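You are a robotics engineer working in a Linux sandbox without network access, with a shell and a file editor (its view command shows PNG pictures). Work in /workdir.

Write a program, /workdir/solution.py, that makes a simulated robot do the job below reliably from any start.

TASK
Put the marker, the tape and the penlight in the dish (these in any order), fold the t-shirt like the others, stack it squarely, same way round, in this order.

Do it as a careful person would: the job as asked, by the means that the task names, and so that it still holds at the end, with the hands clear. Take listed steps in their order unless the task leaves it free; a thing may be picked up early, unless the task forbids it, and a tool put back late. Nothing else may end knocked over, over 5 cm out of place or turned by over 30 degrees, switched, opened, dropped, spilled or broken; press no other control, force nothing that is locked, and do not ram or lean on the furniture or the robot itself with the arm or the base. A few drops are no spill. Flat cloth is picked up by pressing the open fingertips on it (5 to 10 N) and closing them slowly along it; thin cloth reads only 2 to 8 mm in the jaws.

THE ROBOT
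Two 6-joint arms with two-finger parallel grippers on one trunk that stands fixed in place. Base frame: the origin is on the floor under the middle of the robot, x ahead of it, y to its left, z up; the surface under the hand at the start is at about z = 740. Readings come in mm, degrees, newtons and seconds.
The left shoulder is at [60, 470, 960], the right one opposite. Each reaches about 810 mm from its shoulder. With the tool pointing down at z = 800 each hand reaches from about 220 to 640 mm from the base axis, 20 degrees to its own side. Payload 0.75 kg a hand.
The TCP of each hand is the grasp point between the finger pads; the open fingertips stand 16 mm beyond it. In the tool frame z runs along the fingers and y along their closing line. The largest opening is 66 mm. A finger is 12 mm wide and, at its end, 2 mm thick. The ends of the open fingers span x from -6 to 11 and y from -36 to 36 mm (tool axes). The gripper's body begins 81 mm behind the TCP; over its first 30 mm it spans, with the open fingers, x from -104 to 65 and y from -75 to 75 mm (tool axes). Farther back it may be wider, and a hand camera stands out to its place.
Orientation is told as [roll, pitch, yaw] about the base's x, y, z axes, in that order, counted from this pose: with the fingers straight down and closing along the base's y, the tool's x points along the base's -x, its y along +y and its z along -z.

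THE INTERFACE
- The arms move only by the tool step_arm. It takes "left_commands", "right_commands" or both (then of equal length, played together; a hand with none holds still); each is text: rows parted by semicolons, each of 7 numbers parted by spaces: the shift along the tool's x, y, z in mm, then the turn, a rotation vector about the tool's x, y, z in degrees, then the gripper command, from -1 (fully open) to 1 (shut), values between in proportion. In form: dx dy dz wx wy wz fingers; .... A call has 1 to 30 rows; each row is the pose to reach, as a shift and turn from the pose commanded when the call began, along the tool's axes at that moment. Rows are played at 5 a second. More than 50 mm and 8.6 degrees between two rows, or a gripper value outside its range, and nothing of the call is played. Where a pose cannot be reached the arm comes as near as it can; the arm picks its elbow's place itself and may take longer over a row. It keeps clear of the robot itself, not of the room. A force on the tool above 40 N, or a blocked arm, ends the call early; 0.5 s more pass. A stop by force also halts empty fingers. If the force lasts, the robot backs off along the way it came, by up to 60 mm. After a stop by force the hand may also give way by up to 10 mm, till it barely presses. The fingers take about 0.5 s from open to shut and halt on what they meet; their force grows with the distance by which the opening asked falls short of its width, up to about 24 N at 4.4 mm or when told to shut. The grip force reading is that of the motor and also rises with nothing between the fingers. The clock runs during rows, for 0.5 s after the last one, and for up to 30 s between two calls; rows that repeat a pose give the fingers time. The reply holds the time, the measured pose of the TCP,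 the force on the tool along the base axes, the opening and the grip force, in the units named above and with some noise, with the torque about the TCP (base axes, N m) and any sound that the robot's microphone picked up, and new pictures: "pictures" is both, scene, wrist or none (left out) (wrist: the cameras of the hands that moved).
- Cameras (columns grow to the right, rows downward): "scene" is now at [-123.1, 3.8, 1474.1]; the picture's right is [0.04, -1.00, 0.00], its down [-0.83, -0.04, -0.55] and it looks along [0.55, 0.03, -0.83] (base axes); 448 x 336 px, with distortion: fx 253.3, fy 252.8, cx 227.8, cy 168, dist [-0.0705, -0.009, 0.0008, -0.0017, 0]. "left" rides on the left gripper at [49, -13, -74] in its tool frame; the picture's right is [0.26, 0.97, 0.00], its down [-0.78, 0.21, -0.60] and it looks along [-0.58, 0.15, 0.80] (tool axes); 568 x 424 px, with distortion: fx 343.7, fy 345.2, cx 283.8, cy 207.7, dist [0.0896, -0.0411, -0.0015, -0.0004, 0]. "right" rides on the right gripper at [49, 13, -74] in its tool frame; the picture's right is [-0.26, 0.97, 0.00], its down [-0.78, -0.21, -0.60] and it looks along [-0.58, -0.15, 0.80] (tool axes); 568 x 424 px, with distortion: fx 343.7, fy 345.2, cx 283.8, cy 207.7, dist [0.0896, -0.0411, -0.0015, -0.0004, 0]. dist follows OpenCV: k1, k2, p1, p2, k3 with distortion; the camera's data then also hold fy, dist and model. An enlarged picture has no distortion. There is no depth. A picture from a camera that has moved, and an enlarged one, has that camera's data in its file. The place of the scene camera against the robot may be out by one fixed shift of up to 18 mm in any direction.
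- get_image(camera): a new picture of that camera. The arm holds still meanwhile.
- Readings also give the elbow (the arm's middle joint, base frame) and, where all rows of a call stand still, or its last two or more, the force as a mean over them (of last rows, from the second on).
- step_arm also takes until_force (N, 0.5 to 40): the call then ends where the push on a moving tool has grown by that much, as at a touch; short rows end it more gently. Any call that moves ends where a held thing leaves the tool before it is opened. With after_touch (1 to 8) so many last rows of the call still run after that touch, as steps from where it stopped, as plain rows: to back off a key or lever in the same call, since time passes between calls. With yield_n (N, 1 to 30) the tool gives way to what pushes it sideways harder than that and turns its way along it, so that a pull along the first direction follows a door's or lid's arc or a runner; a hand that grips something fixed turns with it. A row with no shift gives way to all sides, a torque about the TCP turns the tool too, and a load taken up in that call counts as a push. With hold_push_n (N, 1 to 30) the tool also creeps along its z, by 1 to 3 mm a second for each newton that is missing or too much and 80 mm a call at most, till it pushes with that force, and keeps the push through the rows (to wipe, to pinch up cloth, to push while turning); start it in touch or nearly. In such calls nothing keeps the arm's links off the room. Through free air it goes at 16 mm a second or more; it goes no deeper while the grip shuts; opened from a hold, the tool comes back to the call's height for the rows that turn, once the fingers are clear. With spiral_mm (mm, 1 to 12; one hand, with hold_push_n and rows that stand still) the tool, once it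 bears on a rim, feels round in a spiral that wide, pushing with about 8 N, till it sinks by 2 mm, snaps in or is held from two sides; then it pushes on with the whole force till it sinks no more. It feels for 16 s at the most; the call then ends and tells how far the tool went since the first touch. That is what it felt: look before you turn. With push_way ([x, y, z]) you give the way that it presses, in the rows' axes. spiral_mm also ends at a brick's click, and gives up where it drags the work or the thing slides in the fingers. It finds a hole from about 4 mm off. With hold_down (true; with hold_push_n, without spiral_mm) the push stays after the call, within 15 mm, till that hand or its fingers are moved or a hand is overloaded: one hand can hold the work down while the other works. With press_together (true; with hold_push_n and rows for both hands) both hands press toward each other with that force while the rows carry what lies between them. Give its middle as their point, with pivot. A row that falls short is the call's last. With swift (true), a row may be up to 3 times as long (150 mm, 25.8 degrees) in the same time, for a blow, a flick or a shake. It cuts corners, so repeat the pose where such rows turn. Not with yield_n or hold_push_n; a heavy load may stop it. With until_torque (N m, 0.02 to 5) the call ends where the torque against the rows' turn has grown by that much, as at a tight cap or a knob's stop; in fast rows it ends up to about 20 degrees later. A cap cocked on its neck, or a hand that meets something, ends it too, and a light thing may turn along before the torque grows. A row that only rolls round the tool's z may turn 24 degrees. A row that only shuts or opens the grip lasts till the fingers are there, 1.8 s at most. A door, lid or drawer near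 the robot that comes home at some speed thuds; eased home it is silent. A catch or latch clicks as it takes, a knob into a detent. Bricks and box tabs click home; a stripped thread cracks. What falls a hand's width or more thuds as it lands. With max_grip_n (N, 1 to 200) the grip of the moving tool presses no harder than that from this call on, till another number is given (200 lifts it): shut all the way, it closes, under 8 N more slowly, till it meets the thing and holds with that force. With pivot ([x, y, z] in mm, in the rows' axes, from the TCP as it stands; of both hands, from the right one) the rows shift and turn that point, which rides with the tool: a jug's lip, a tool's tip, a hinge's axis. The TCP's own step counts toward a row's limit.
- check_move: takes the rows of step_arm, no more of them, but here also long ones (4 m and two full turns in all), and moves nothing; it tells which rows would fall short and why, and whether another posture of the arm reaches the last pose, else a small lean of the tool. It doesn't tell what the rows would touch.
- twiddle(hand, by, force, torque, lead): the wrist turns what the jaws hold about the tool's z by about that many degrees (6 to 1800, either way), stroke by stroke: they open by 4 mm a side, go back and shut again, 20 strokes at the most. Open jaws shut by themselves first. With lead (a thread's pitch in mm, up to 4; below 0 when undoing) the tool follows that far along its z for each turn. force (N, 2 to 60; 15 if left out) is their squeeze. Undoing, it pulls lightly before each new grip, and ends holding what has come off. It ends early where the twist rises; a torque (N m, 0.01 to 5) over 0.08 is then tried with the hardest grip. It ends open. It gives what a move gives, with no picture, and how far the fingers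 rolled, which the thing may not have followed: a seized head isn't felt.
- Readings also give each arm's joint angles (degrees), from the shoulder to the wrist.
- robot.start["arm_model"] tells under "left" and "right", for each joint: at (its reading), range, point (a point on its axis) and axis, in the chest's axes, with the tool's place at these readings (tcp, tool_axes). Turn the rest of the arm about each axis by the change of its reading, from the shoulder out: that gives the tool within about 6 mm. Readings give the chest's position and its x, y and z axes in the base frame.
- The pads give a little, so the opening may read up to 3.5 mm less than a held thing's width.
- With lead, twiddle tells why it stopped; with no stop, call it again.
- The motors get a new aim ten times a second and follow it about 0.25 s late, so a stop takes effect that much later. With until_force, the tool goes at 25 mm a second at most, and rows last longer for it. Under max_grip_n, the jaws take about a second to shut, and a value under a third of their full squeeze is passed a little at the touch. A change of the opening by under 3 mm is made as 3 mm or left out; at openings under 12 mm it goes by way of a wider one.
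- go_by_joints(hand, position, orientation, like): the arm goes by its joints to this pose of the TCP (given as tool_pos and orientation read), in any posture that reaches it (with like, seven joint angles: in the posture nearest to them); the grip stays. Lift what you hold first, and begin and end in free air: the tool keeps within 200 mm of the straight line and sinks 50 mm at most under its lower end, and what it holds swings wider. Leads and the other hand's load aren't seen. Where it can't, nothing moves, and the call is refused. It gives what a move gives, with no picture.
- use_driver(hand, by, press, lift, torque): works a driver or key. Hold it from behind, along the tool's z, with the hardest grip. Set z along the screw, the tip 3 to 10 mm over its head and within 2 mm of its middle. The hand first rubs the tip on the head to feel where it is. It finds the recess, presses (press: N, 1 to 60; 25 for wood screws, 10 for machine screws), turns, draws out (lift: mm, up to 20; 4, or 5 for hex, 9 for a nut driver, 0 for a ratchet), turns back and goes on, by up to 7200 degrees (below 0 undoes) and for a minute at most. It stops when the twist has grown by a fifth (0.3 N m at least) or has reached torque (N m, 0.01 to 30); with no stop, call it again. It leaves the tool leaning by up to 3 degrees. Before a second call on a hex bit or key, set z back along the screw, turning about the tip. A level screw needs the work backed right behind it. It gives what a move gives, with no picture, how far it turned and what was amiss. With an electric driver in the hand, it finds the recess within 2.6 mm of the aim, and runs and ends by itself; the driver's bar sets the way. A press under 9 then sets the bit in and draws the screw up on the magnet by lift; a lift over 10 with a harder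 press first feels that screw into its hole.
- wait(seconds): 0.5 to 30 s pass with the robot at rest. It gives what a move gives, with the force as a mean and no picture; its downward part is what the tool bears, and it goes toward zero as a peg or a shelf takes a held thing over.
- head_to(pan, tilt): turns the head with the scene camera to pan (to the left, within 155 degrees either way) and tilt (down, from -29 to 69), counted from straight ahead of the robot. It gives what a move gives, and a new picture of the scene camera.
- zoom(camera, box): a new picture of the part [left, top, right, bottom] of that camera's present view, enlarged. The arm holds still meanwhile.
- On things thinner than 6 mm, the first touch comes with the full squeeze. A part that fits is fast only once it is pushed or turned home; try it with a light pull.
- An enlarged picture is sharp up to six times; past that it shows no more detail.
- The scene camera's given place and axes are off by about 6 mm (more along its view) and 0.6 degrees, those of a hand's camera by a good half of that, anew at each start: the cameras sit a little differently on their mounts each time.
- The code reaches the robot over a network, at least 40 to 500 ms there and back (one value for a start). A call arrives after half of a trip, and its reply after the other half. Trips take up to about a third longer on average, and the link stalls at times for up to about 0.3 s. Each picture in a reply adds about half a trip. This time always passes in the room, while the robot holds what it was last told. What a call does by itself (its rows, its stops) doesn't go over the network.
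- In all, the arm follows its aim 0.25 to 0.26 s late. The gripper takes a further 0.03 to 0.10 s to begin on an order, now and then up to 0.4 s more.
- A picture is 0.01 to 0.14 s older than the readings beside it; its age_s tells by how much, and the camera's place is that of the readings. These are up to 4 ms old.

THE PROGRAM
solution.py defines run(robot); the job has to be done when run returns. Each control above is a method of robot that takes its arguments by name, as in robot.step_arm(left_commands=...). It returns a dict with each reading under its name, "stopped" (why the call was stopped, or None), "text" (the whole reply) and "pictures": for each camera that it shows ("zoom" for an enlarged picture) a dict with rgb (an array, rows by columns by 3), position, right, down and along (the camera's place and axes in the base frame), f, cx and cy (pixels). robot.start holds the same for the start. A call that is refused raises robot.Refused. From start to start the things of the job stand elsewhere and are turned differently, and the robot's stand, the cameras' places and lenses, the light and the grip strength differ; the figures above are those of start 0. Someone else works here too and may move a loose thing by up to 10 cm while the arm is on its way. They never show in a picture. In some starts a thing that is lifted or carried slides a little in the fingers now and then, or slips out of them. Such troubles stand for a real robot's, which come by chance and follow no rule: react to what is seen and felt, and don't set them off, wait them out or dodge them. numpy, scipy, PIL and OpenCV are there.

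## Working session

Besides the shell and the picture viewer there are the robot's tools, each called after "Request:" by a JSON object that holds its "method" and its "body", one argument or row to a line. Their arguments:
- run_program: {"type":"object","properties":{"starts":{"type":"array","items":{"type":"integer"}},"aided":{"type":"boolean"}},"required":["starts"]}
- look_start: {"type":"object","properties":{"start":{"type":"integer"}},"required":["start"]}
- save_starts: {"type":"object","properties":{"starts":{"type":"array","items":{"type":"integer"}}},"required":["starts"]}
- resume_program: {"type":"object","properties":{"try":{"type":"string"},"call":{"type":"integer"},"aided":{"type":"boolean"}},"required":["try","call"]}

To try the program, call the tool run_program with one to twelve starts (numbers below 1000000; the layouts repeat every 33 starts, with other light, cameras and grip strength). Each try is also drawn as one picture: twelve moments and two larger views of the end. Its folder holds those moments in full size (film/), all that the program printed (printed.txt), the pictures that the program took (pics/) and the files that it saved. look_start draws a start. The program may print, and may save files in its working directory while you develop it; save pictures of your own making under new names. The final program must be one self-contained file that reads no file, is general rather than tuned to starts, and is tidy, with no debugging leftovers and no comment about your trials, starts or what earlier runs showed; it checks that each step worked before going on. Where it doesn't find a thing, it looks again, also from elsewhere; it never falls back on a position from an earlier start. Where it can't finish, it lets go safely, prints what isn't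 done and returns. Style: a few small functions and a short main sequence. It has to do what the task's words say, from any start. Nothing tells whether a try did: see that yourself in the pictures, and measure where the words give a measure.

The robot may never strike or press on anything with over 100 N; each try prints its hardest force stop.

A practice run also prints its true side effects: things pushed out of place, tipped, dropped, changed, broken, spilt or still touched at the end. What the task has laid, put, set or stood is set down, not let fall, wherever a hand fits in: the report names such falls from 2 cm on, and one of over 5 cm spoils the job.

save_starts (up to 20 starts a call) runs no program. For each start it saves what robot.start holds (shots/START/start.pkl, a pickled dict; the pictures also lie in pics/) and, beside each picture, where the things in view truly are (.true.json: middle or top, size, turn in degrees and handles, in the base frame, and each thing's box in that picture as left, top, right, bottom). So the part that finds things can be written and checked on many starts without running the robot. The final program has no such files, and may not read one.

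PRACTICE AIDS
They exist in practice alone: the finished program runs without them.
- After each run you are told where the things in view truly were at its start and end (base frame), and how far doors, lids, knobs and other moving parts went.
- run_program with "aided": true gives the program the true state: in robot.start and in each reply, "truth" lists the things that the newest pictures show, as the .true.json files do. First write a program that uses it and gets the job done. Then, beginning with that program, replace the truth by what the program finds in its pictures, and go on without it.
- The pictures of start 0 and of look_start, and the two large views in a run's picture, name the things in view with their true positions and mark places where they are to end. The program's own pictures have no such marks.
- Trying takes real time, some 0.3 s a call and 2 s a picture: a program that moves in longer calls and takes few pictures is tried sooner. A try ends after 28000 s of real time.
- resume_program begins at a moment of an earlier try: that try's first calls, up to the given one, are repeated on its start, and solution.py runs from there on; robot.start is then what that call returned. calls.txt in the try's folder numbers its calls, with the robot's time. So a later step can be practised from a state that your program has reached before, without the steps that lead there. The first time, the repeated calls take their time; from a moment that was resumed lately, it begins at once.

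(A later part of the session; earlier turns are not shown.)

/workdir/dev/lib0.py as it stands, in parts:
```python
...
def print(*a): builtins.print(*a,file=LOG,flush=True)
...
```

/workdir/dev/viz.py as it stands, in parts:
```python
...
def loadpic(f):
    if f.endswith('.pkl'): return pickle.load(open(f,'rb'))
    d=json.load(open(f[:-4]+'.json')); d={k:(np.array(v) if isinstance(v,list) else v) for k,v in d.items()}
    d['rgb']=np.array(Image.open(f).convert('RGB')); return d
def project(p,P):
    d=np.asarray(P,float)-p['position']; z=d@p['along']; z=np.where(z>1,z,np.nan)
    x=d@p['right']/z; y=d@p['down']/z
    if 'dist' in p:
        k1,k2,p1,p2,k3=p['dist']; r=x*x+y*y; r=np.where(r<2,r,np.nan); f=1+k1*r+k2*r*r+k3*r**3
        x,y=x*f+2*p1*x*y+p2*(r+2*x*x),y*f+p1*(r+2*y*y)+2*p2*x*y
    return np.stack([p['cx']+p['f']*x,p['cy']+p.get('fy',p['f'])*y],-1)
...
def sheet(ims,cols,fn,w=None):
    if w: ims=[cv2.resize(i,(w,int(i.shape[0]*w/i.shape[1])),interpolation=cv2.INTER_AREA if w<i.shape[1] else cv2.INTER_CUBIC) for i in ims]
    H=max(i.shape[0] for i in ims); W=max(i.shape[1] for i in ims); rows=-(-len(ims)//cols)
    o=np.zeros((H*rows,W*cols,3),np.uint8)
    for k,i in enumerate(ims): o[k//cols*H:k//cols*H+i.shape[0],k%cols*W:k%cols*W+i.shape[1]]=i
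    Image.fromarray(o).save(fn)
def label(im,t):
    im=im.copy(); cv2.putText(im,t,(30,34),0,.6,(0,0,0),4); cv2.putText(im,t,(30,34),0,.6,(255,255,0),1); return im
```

View /workdir/dev/out/b.png

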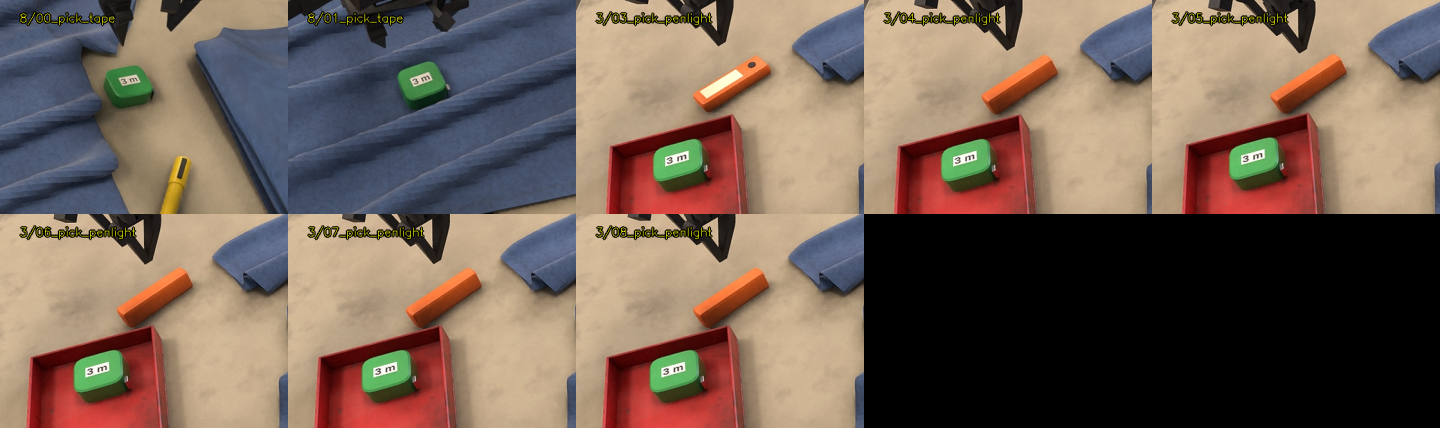

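```bash
cd /workdir/dev; cat > st.py <<'E'
from viz import *
run=sys.argv[1]
for s in sys.argv[2].split(','):
    for n in sys.argv[3].split(','):
        for f in glob.glob(f'../runs/{run}_start{s}/*_{n}.pkl'):
            T=loadpic(f)['TRUTH']; t=T['work t-shirt']; o=np.array(T.get('pile',[[0,0]])[0][:2]) if 'pile' in T else None
            off={'2':(100,0),'3':(100,0),'7':(0,50),'12':(50,50),'20':(0,-50),'4':(50,0)}.get(str(int(s)%33),(0,0))
            c=np.array(t['corners'])[:,:2]-off; m=c.mean(0); c=[c[np.argmax((c-m)@v)] for v in ((1,1),(-1,1),(-1,-1),(1,-1))]
            print(s.rjust(2),n.ljust(7),'FL,NL,NR,FR',' '.join('%d,%d'%tuple(p) for p in c),'neck %d,%d'%tuple(np.array(t['neck'][:2])-off),'top',int(t['top_z']),t.get('lies_open'))
E
python3 st.py 016 0,1,5,7,2,9,10,11,12,20 half; python3 st.py 016 9,10,11,12,20 flap,dragged,end; python3 st.py 016 0,1,5,7,2 flap; grep -h " pinch\| fold" ../runs/016_start{9,10,12}/log.txt | cut -c8-130; python3 - <<'E'
from viz import *
ims=[]
for s in (9,10,11,12,20,7):
    p=loadpic(glob.glob(f'../runs/016_start{s}/*_flap.pkl')[0]); ims.append(label(p['rgb'],str(s)))
sheet(ims,3,'out/b.png',480)
E
```

```text
 0 half    FL,NL,NR,FR 419,298 216,188 215,-301 432,-407 neck 556,-53 top 776 0.56
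 1 half    FL,NL,NR,FR 420,280 196,170 210,-317 425,-427 neck 554,-74 top 765 0.57
 5 half    FL,NL,NR,FR 444,292 234,185 235,-306 447,-415 neck 576,-63 top 769 0.56
 7 half    FL,NL,NR,FR 412,296 207,180 216,-306 441,-401 neck 553,-54 top 770 0.56
 2 half    FL,NL,NR,FR 461,283 254,175 261,-314 467,-427 neck 597,-74 top 777 0.56
 9 half    FL,NL,NR,FR 421,287 203,177 214,-312 426,-419 neck 554,-66 top 767 0.57
10 half    FL,NL,NR,FR 427,276 199,174 198,-315 421,-422 neck 551,-83 top 762 0.57
11 half    FL,NL,NR,FR 434,277 206,174 208,-314 431,-420 neck 559,-80 top 768 0.57
12 half    FL,NL,NR,FR 414,300 217,192 202,-295 426,-399 neck 548,-57 top 773 0.56
20 half    FL,NL,NR,FR 423,288 207,175 211,-314 438,-418 neck 562,-63 top 764 0.57
 9 flap    FL,NL,NR,FR 531,74 204,68 200,-209 541,-210 neck 551,-65 top 803 0.3
 9 dragged FL,NL,NR,FR 556,-193 227,-175 208,-446 556,-441 neck 564,-333 top 803 0.28
 9 end     FL,NL,NR,FR 548,-449 206,-434 241,-642 525,-694 neck 534,-578 top 842 0.25
10 flap    FL,NL,NR,FR 533,65 197,61 198,-225 538,-211 neck 549,-80 top 792 0.3
10 dragged FL,NL,NR,FR 548,-209 210,-205 211,-452 555,-449 neck 558,-352 top 817 0.26
10 end     FL,NL,NR,FR 550,-451 211,-449 237,-661 530,-727 neck 545,-560 top 847 0.26
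11 flap    FL,NL,NR,FR 542,57 207,74 207,-212 543,-216 neck 556,-76 top 802 0.3
11 dragged FL,NL,NR,FR 538,-173 200,-147 202,-449 528,-448 neck 545,-305 top 802 0.3
11 end     FL,NL,NR,FR 533,-413 204,-408 272,-670 522,-697 neck 545,-552 top 847 0.29
12 flap    FL,NL,NR,FR 523,93 211,92 200,-205 530,-207 neck 546,-56 top 787 0.31
12 dragged FL,NL,NR,FR 544,-173 229,-161 209,-450 548,-440 neck 557,-323 top 801 0.28
12 end     FL,NL,NR,FR 545,-437 210,-439 300,-701 491,-719 neck 532,-566 top 842 0.25
20 flap    FL,NL,NR,FR 538,81 209,69 204,-211 552,-202 neck 560,-60 top 794 0.31
20 dragged FL,NL,NR,FR 551,-228 221,-218 210,-444 537,-490 neck 560,-370 top 826 0.27
20 end     FL,NL,NR,FR 545,-475 204,-453 220,-628 507,-682 neck 530,-595 top 844 0.23
 0 flap    FL,NL,NR,FR 533,90 208,79 215,-300 432,-407 neck 555,-50 top 794 0.43
 1 flap    FL,NL,NR,FR 533,68 209,70 210,-317 425,-427 neck 554,-73 top 801 0.44
 5 flap    FL,NL,NR,FR 550,90 231,77 234,-304 447,-415 neck 574,-59 top 783 0.44
 7 flap    FL,NL,NR,FR 527,91 199,82 215,-306 432,-410 neck 552,-51 top 779 0.44
 2 flap    FL,NL,NR,FR 577,71 251,71 261,-314 467,-427 neck 597,-73 top 792 0.43
 pinch {'left': 3.6, 'right': 3.6} t 201.3
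 pinch {'right': 2.7} t 237.7
 pinch {'left': 3.0} t 264.8
 fold 522 turned 0.0 neck [  3. 526.] [551.0, -65.0, 742.0]
 pinch {'right': 9.6} t 288.1
 fold 277 turned -2.6 neck [-10. 233.] [560.0, -327.0, 742.0]
 fold 268 turned -3.1 neck [-10. 223.] [560.0, -336.0, 742.0]
 pinch {'right': 8.1} t 319.5
 pinch {'left': 3.6, 'right': 3.1} t 160.9
 pinch {'right': 2.5} t 186.5
 pinch {'left': 2.7} t 210.1
 fold 513 turned 0.1 neck [ -1. 507.] [549.0, -80.0, 742.0]
 pinch {'right': 8.1} t 230.5
 fold 243 turned -0.4 neck [-11. 205.] [551.0, -357.0, 742.0]
 pinch {'right': 7.6} t 255.6
 pinch {'left': 3.3, 'right': 3.6} t 167.2
 pinch {'right': 2.7} t 199.9
 pinch {'left': 4.5} t 224.1
 fold 543 turned 0.2 neck [  6. 536.] [596.0, -6.0, 742.0]
 pinch {'right': 8.1} t 244.2
 fold 296 turned -1.7 neck [ -3. 278.] [604.0, -263.0, 742.0]
 fold 283 turned -1.9 neck [ -3. 221.] [604.0, -276.0, 742.0]
 pinch {'right': 7.8} t 272.1
```

View /workdir/dev/out/b.png

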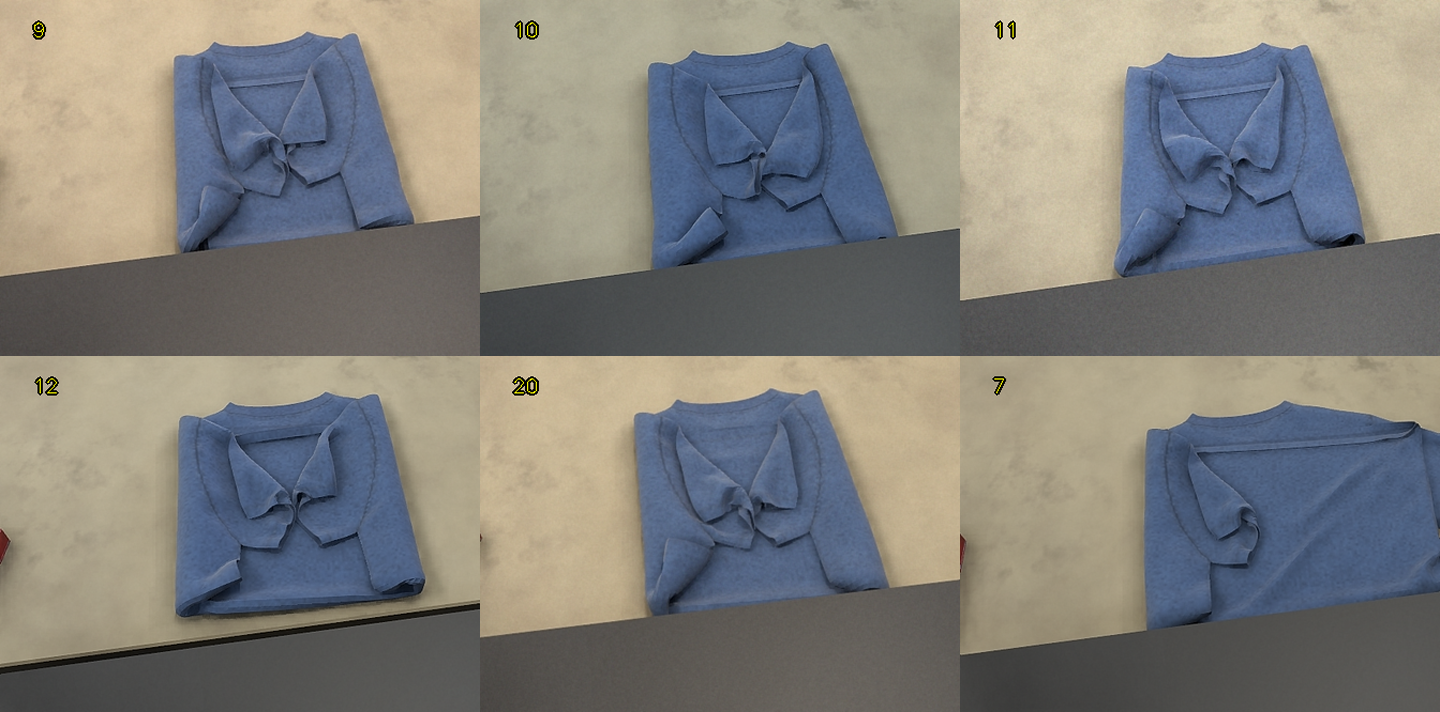

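```bash
cd /workdir/dev; cat > p4.py <<'E'
from viz import *
from scipy import ndimage
OFF={'2':(100,0),'3':(100,0),'7':(0,50),'12':(50,50),'20':(0,-50),'4':(50,0)}
def top_view(p,c,z=785):
    x,y=np.meshgrid(np.arange(c[0]+250,c[0]-250,-1.),np.arange(c[1]+60,c[1]-220,-1.),indexing='ij')
    px=np.nan_to_num(project(p,np.dstack([x,y,x*0+z])),nan=-9).astype(np.float32)
    return cv2.remap(p['rgb'].astype(np.float32),px,None,cv2.INTER_CUBIC)
def tex(rgb):
    g=np.log(np.clip(rgb,0,255).sum(2)+10); h=cv2.GaussianBlur(g,(0,0),1)-cv2.GaussianBlur(g,(0,0),4)
    return h/np.sqrt(cv2.GaussianBlur(h*h,(0,0),3)+1e-5)
u8=lambda t:np.clip(128+45*t,0,255).astype(np.uint8)
def height(a,b,c):
    A,B=top_view(a,c),top_view(b,c); ta,tb=tex(A),tex(B)
    dis=cv2.DISOpticalFlow_create(2); dis.setFinestScale(0); dis.setPatchSize(12); dis.setPatchStride(3)
    fl=dis.calc(u8(ta),u8(tb),None); base=b['position']-a['position']; e=-base[[1,0]]/np.linalg.norm(base[:2])
    return A,-(fl@e)*(a['position'][2]-785)/np.linalg.norm(base[:2])
if __name__=='__main__':
    run=sys.argv[1]; ims=[]
    for s in sys.argv[2].split(','):
        L=lambda n:loadpic(glob.glob(f'../runs/{run}_start{s}/*_{n}.pkl')[0])
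        c=np.add((382,-586),OFF.get(s,(0,0))); T=L('end')['TRUTH']
        A,ha=height(L('wdragged00'),L('wdragged01'),c); B,hb=height(L('wend00'),L('wend01'),c)
        print(s,np.round(L('wend00')['position']-L('wdragged00')['position'],1),np.round(L('wend01')['position']-L('wdragged01')['position'],1))
        im=np.clip(B*1.3,0,255).astype(np.uint8)
        for q in T['work t-shirt']['corners']: cv2.circle(im,(int(c[1]+60-q[1]),int(c[0]+250-q[0])),4,(0,255,0),-1)
        cv2.rectangle(im,(-5,250-186),(60+143,250+186),(255,255,255),1)
        cm=lambda h:cv2.applyColorMap(np.clip(80+h*2.5,0,255).astype(np.uint8),cv2.COLORMAP_TURBO)[...,::-1]
        ims+=[np.clip(A*1.3,0,255).astype(np.uint8),im,cm(ha),cm(hb)]
    sheet(ims,8,'out/b.png',180)
E
python3 p4.py 016 9,10,11,20,0,7
```

```text
9 [ 2.4  2.1 -0.8] [-0.5  2.1 -0.8]
10 [-1.4  0.1  1.2] [-0.6 -0.1  1.2]
11 [ 1.4  0.6 -0.2] [0.1 0.2 0.1]
20 [ 1.1  3.1 -1.7] [-0.7  2.   0.9]
0 [-0.4  0.   0.9] [-0.4  0.6 -0.2]
7 [-0.8 -0.7  0.9] [-3.4 -3.  -0.2]
```

View /workdir/dev/out/b.png

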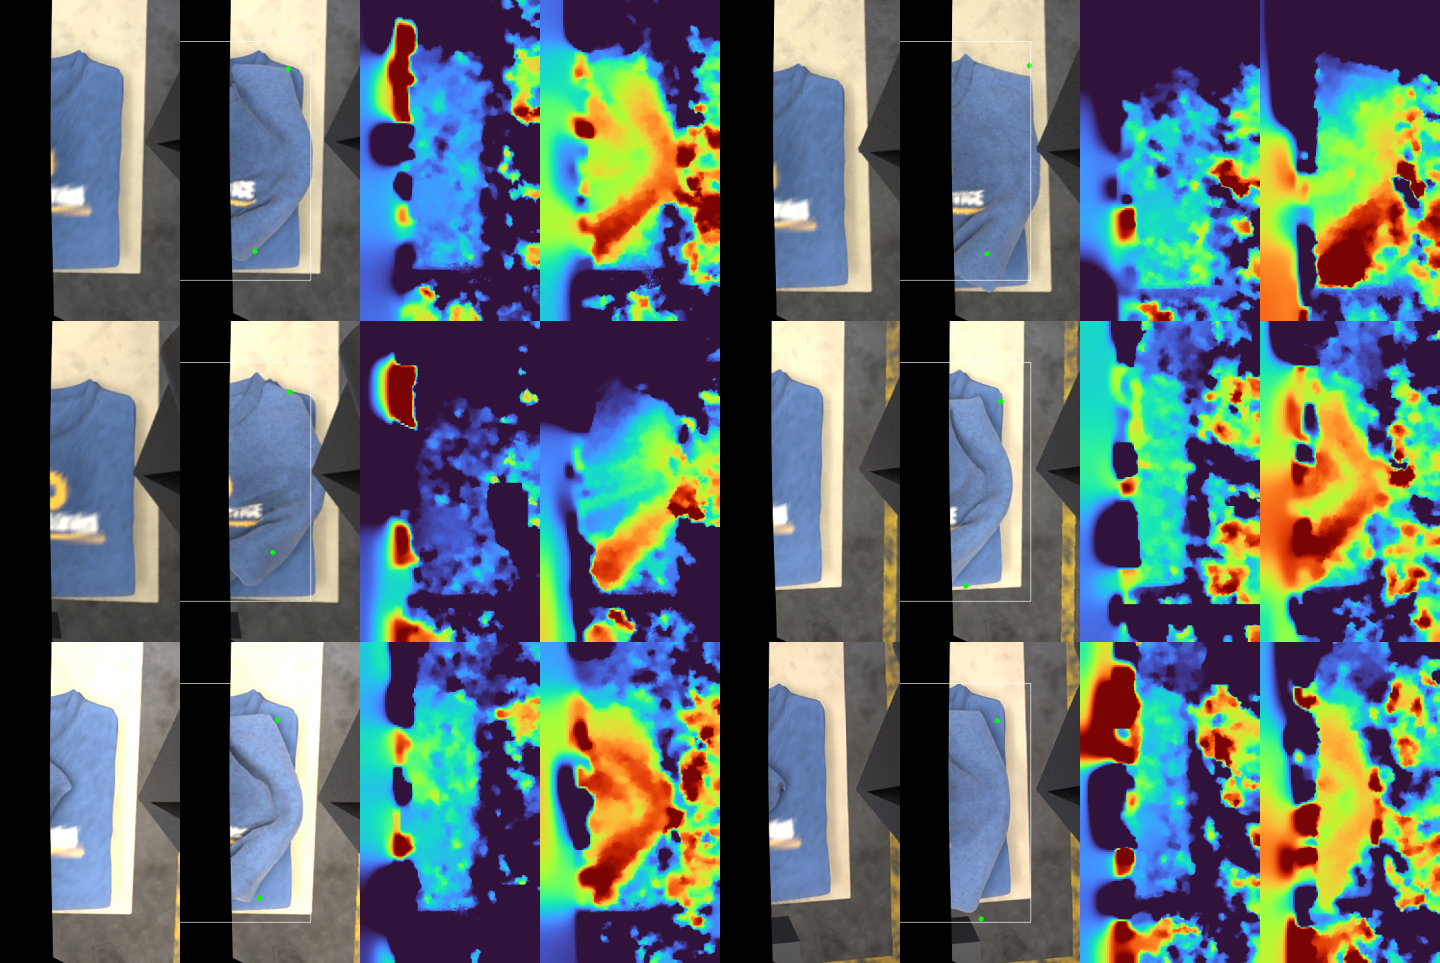

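```bash
cd /workdir/dev; cat > p5.py <<'E'
from p4 import *
def ratio(rgb,s=1.5):
    g=cv2.GaussianBlur(np.clip(rgb,1,255),(0,0),s); return g[...,0]/g[...,2]
if __name__=='__main__':
    run=sys.argv[1]; ims=[]
    for s in sys.argv[2].split(','):
        L=lambda n:loadpic(glob.glob(f'../runs/{run}_start{s}/*_{n}.pkl')[0])
        c=np.add((382,-586),OFF.get(s,(0,0)))
        A,B=top_view(L('wdragged01'),c),top_view(L('wend01'),c)
        ra,rb=ratio(A),ratio(B); ta,tb=tex(A),tex(B); m=(ra<.75)&(rb<.75)&(A[...,2]>30)
        best=max(((cv2.GaussianBlur(ta*np.roll(tb,(i,j),(0,1)),(0,0),6),i,j) for i in range(-5,6) for j in range(-5,6)),key=lambda t:(np.clip(t[0],0,1)**3)[ndimage.binary_erosion(m,iterations=7)].sum())
        print(s,best[1:],np.round(np.median(ra[m]),3),np.round(np.median(rb[m]),3))
        cm=lambda h:cv2.applyColorMap(np.clip(h,0,255).astype(np.uint8),cv2.COLORMAP_TURBO)[...,::-1]
        ims+=[np.clip(B*1.3,0,255).astype(np.uint8)[:,70:240],cm(80+(rb-np.median(ra[m]))*1500)[:,70:240],cm(80+(np.roll(rb,best[1:],(0,1))-ra)*1500)[:,70:240],cm(60+best[0]*250)[:,70:240]]
    sheet(ims,12,'out/b.png',120)
E
python3 p5.py 016 9,10,11,20,0,7,1,2,12
```

```text
9 (0, 0) 0.529 0.579
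10 (-1, 2) 0.539 0.594
11 (0, 0) 0.543 0.602
20 (0, 0) 0.558 0.607
0 (0, 0) 0.597 0.65
7 (1, -1) 0.557 0.6
1 (0, 0) 0.6 0.652
2 (0, 0) 0.547 0.6
12 (0, 0) 0.542 0.595
```

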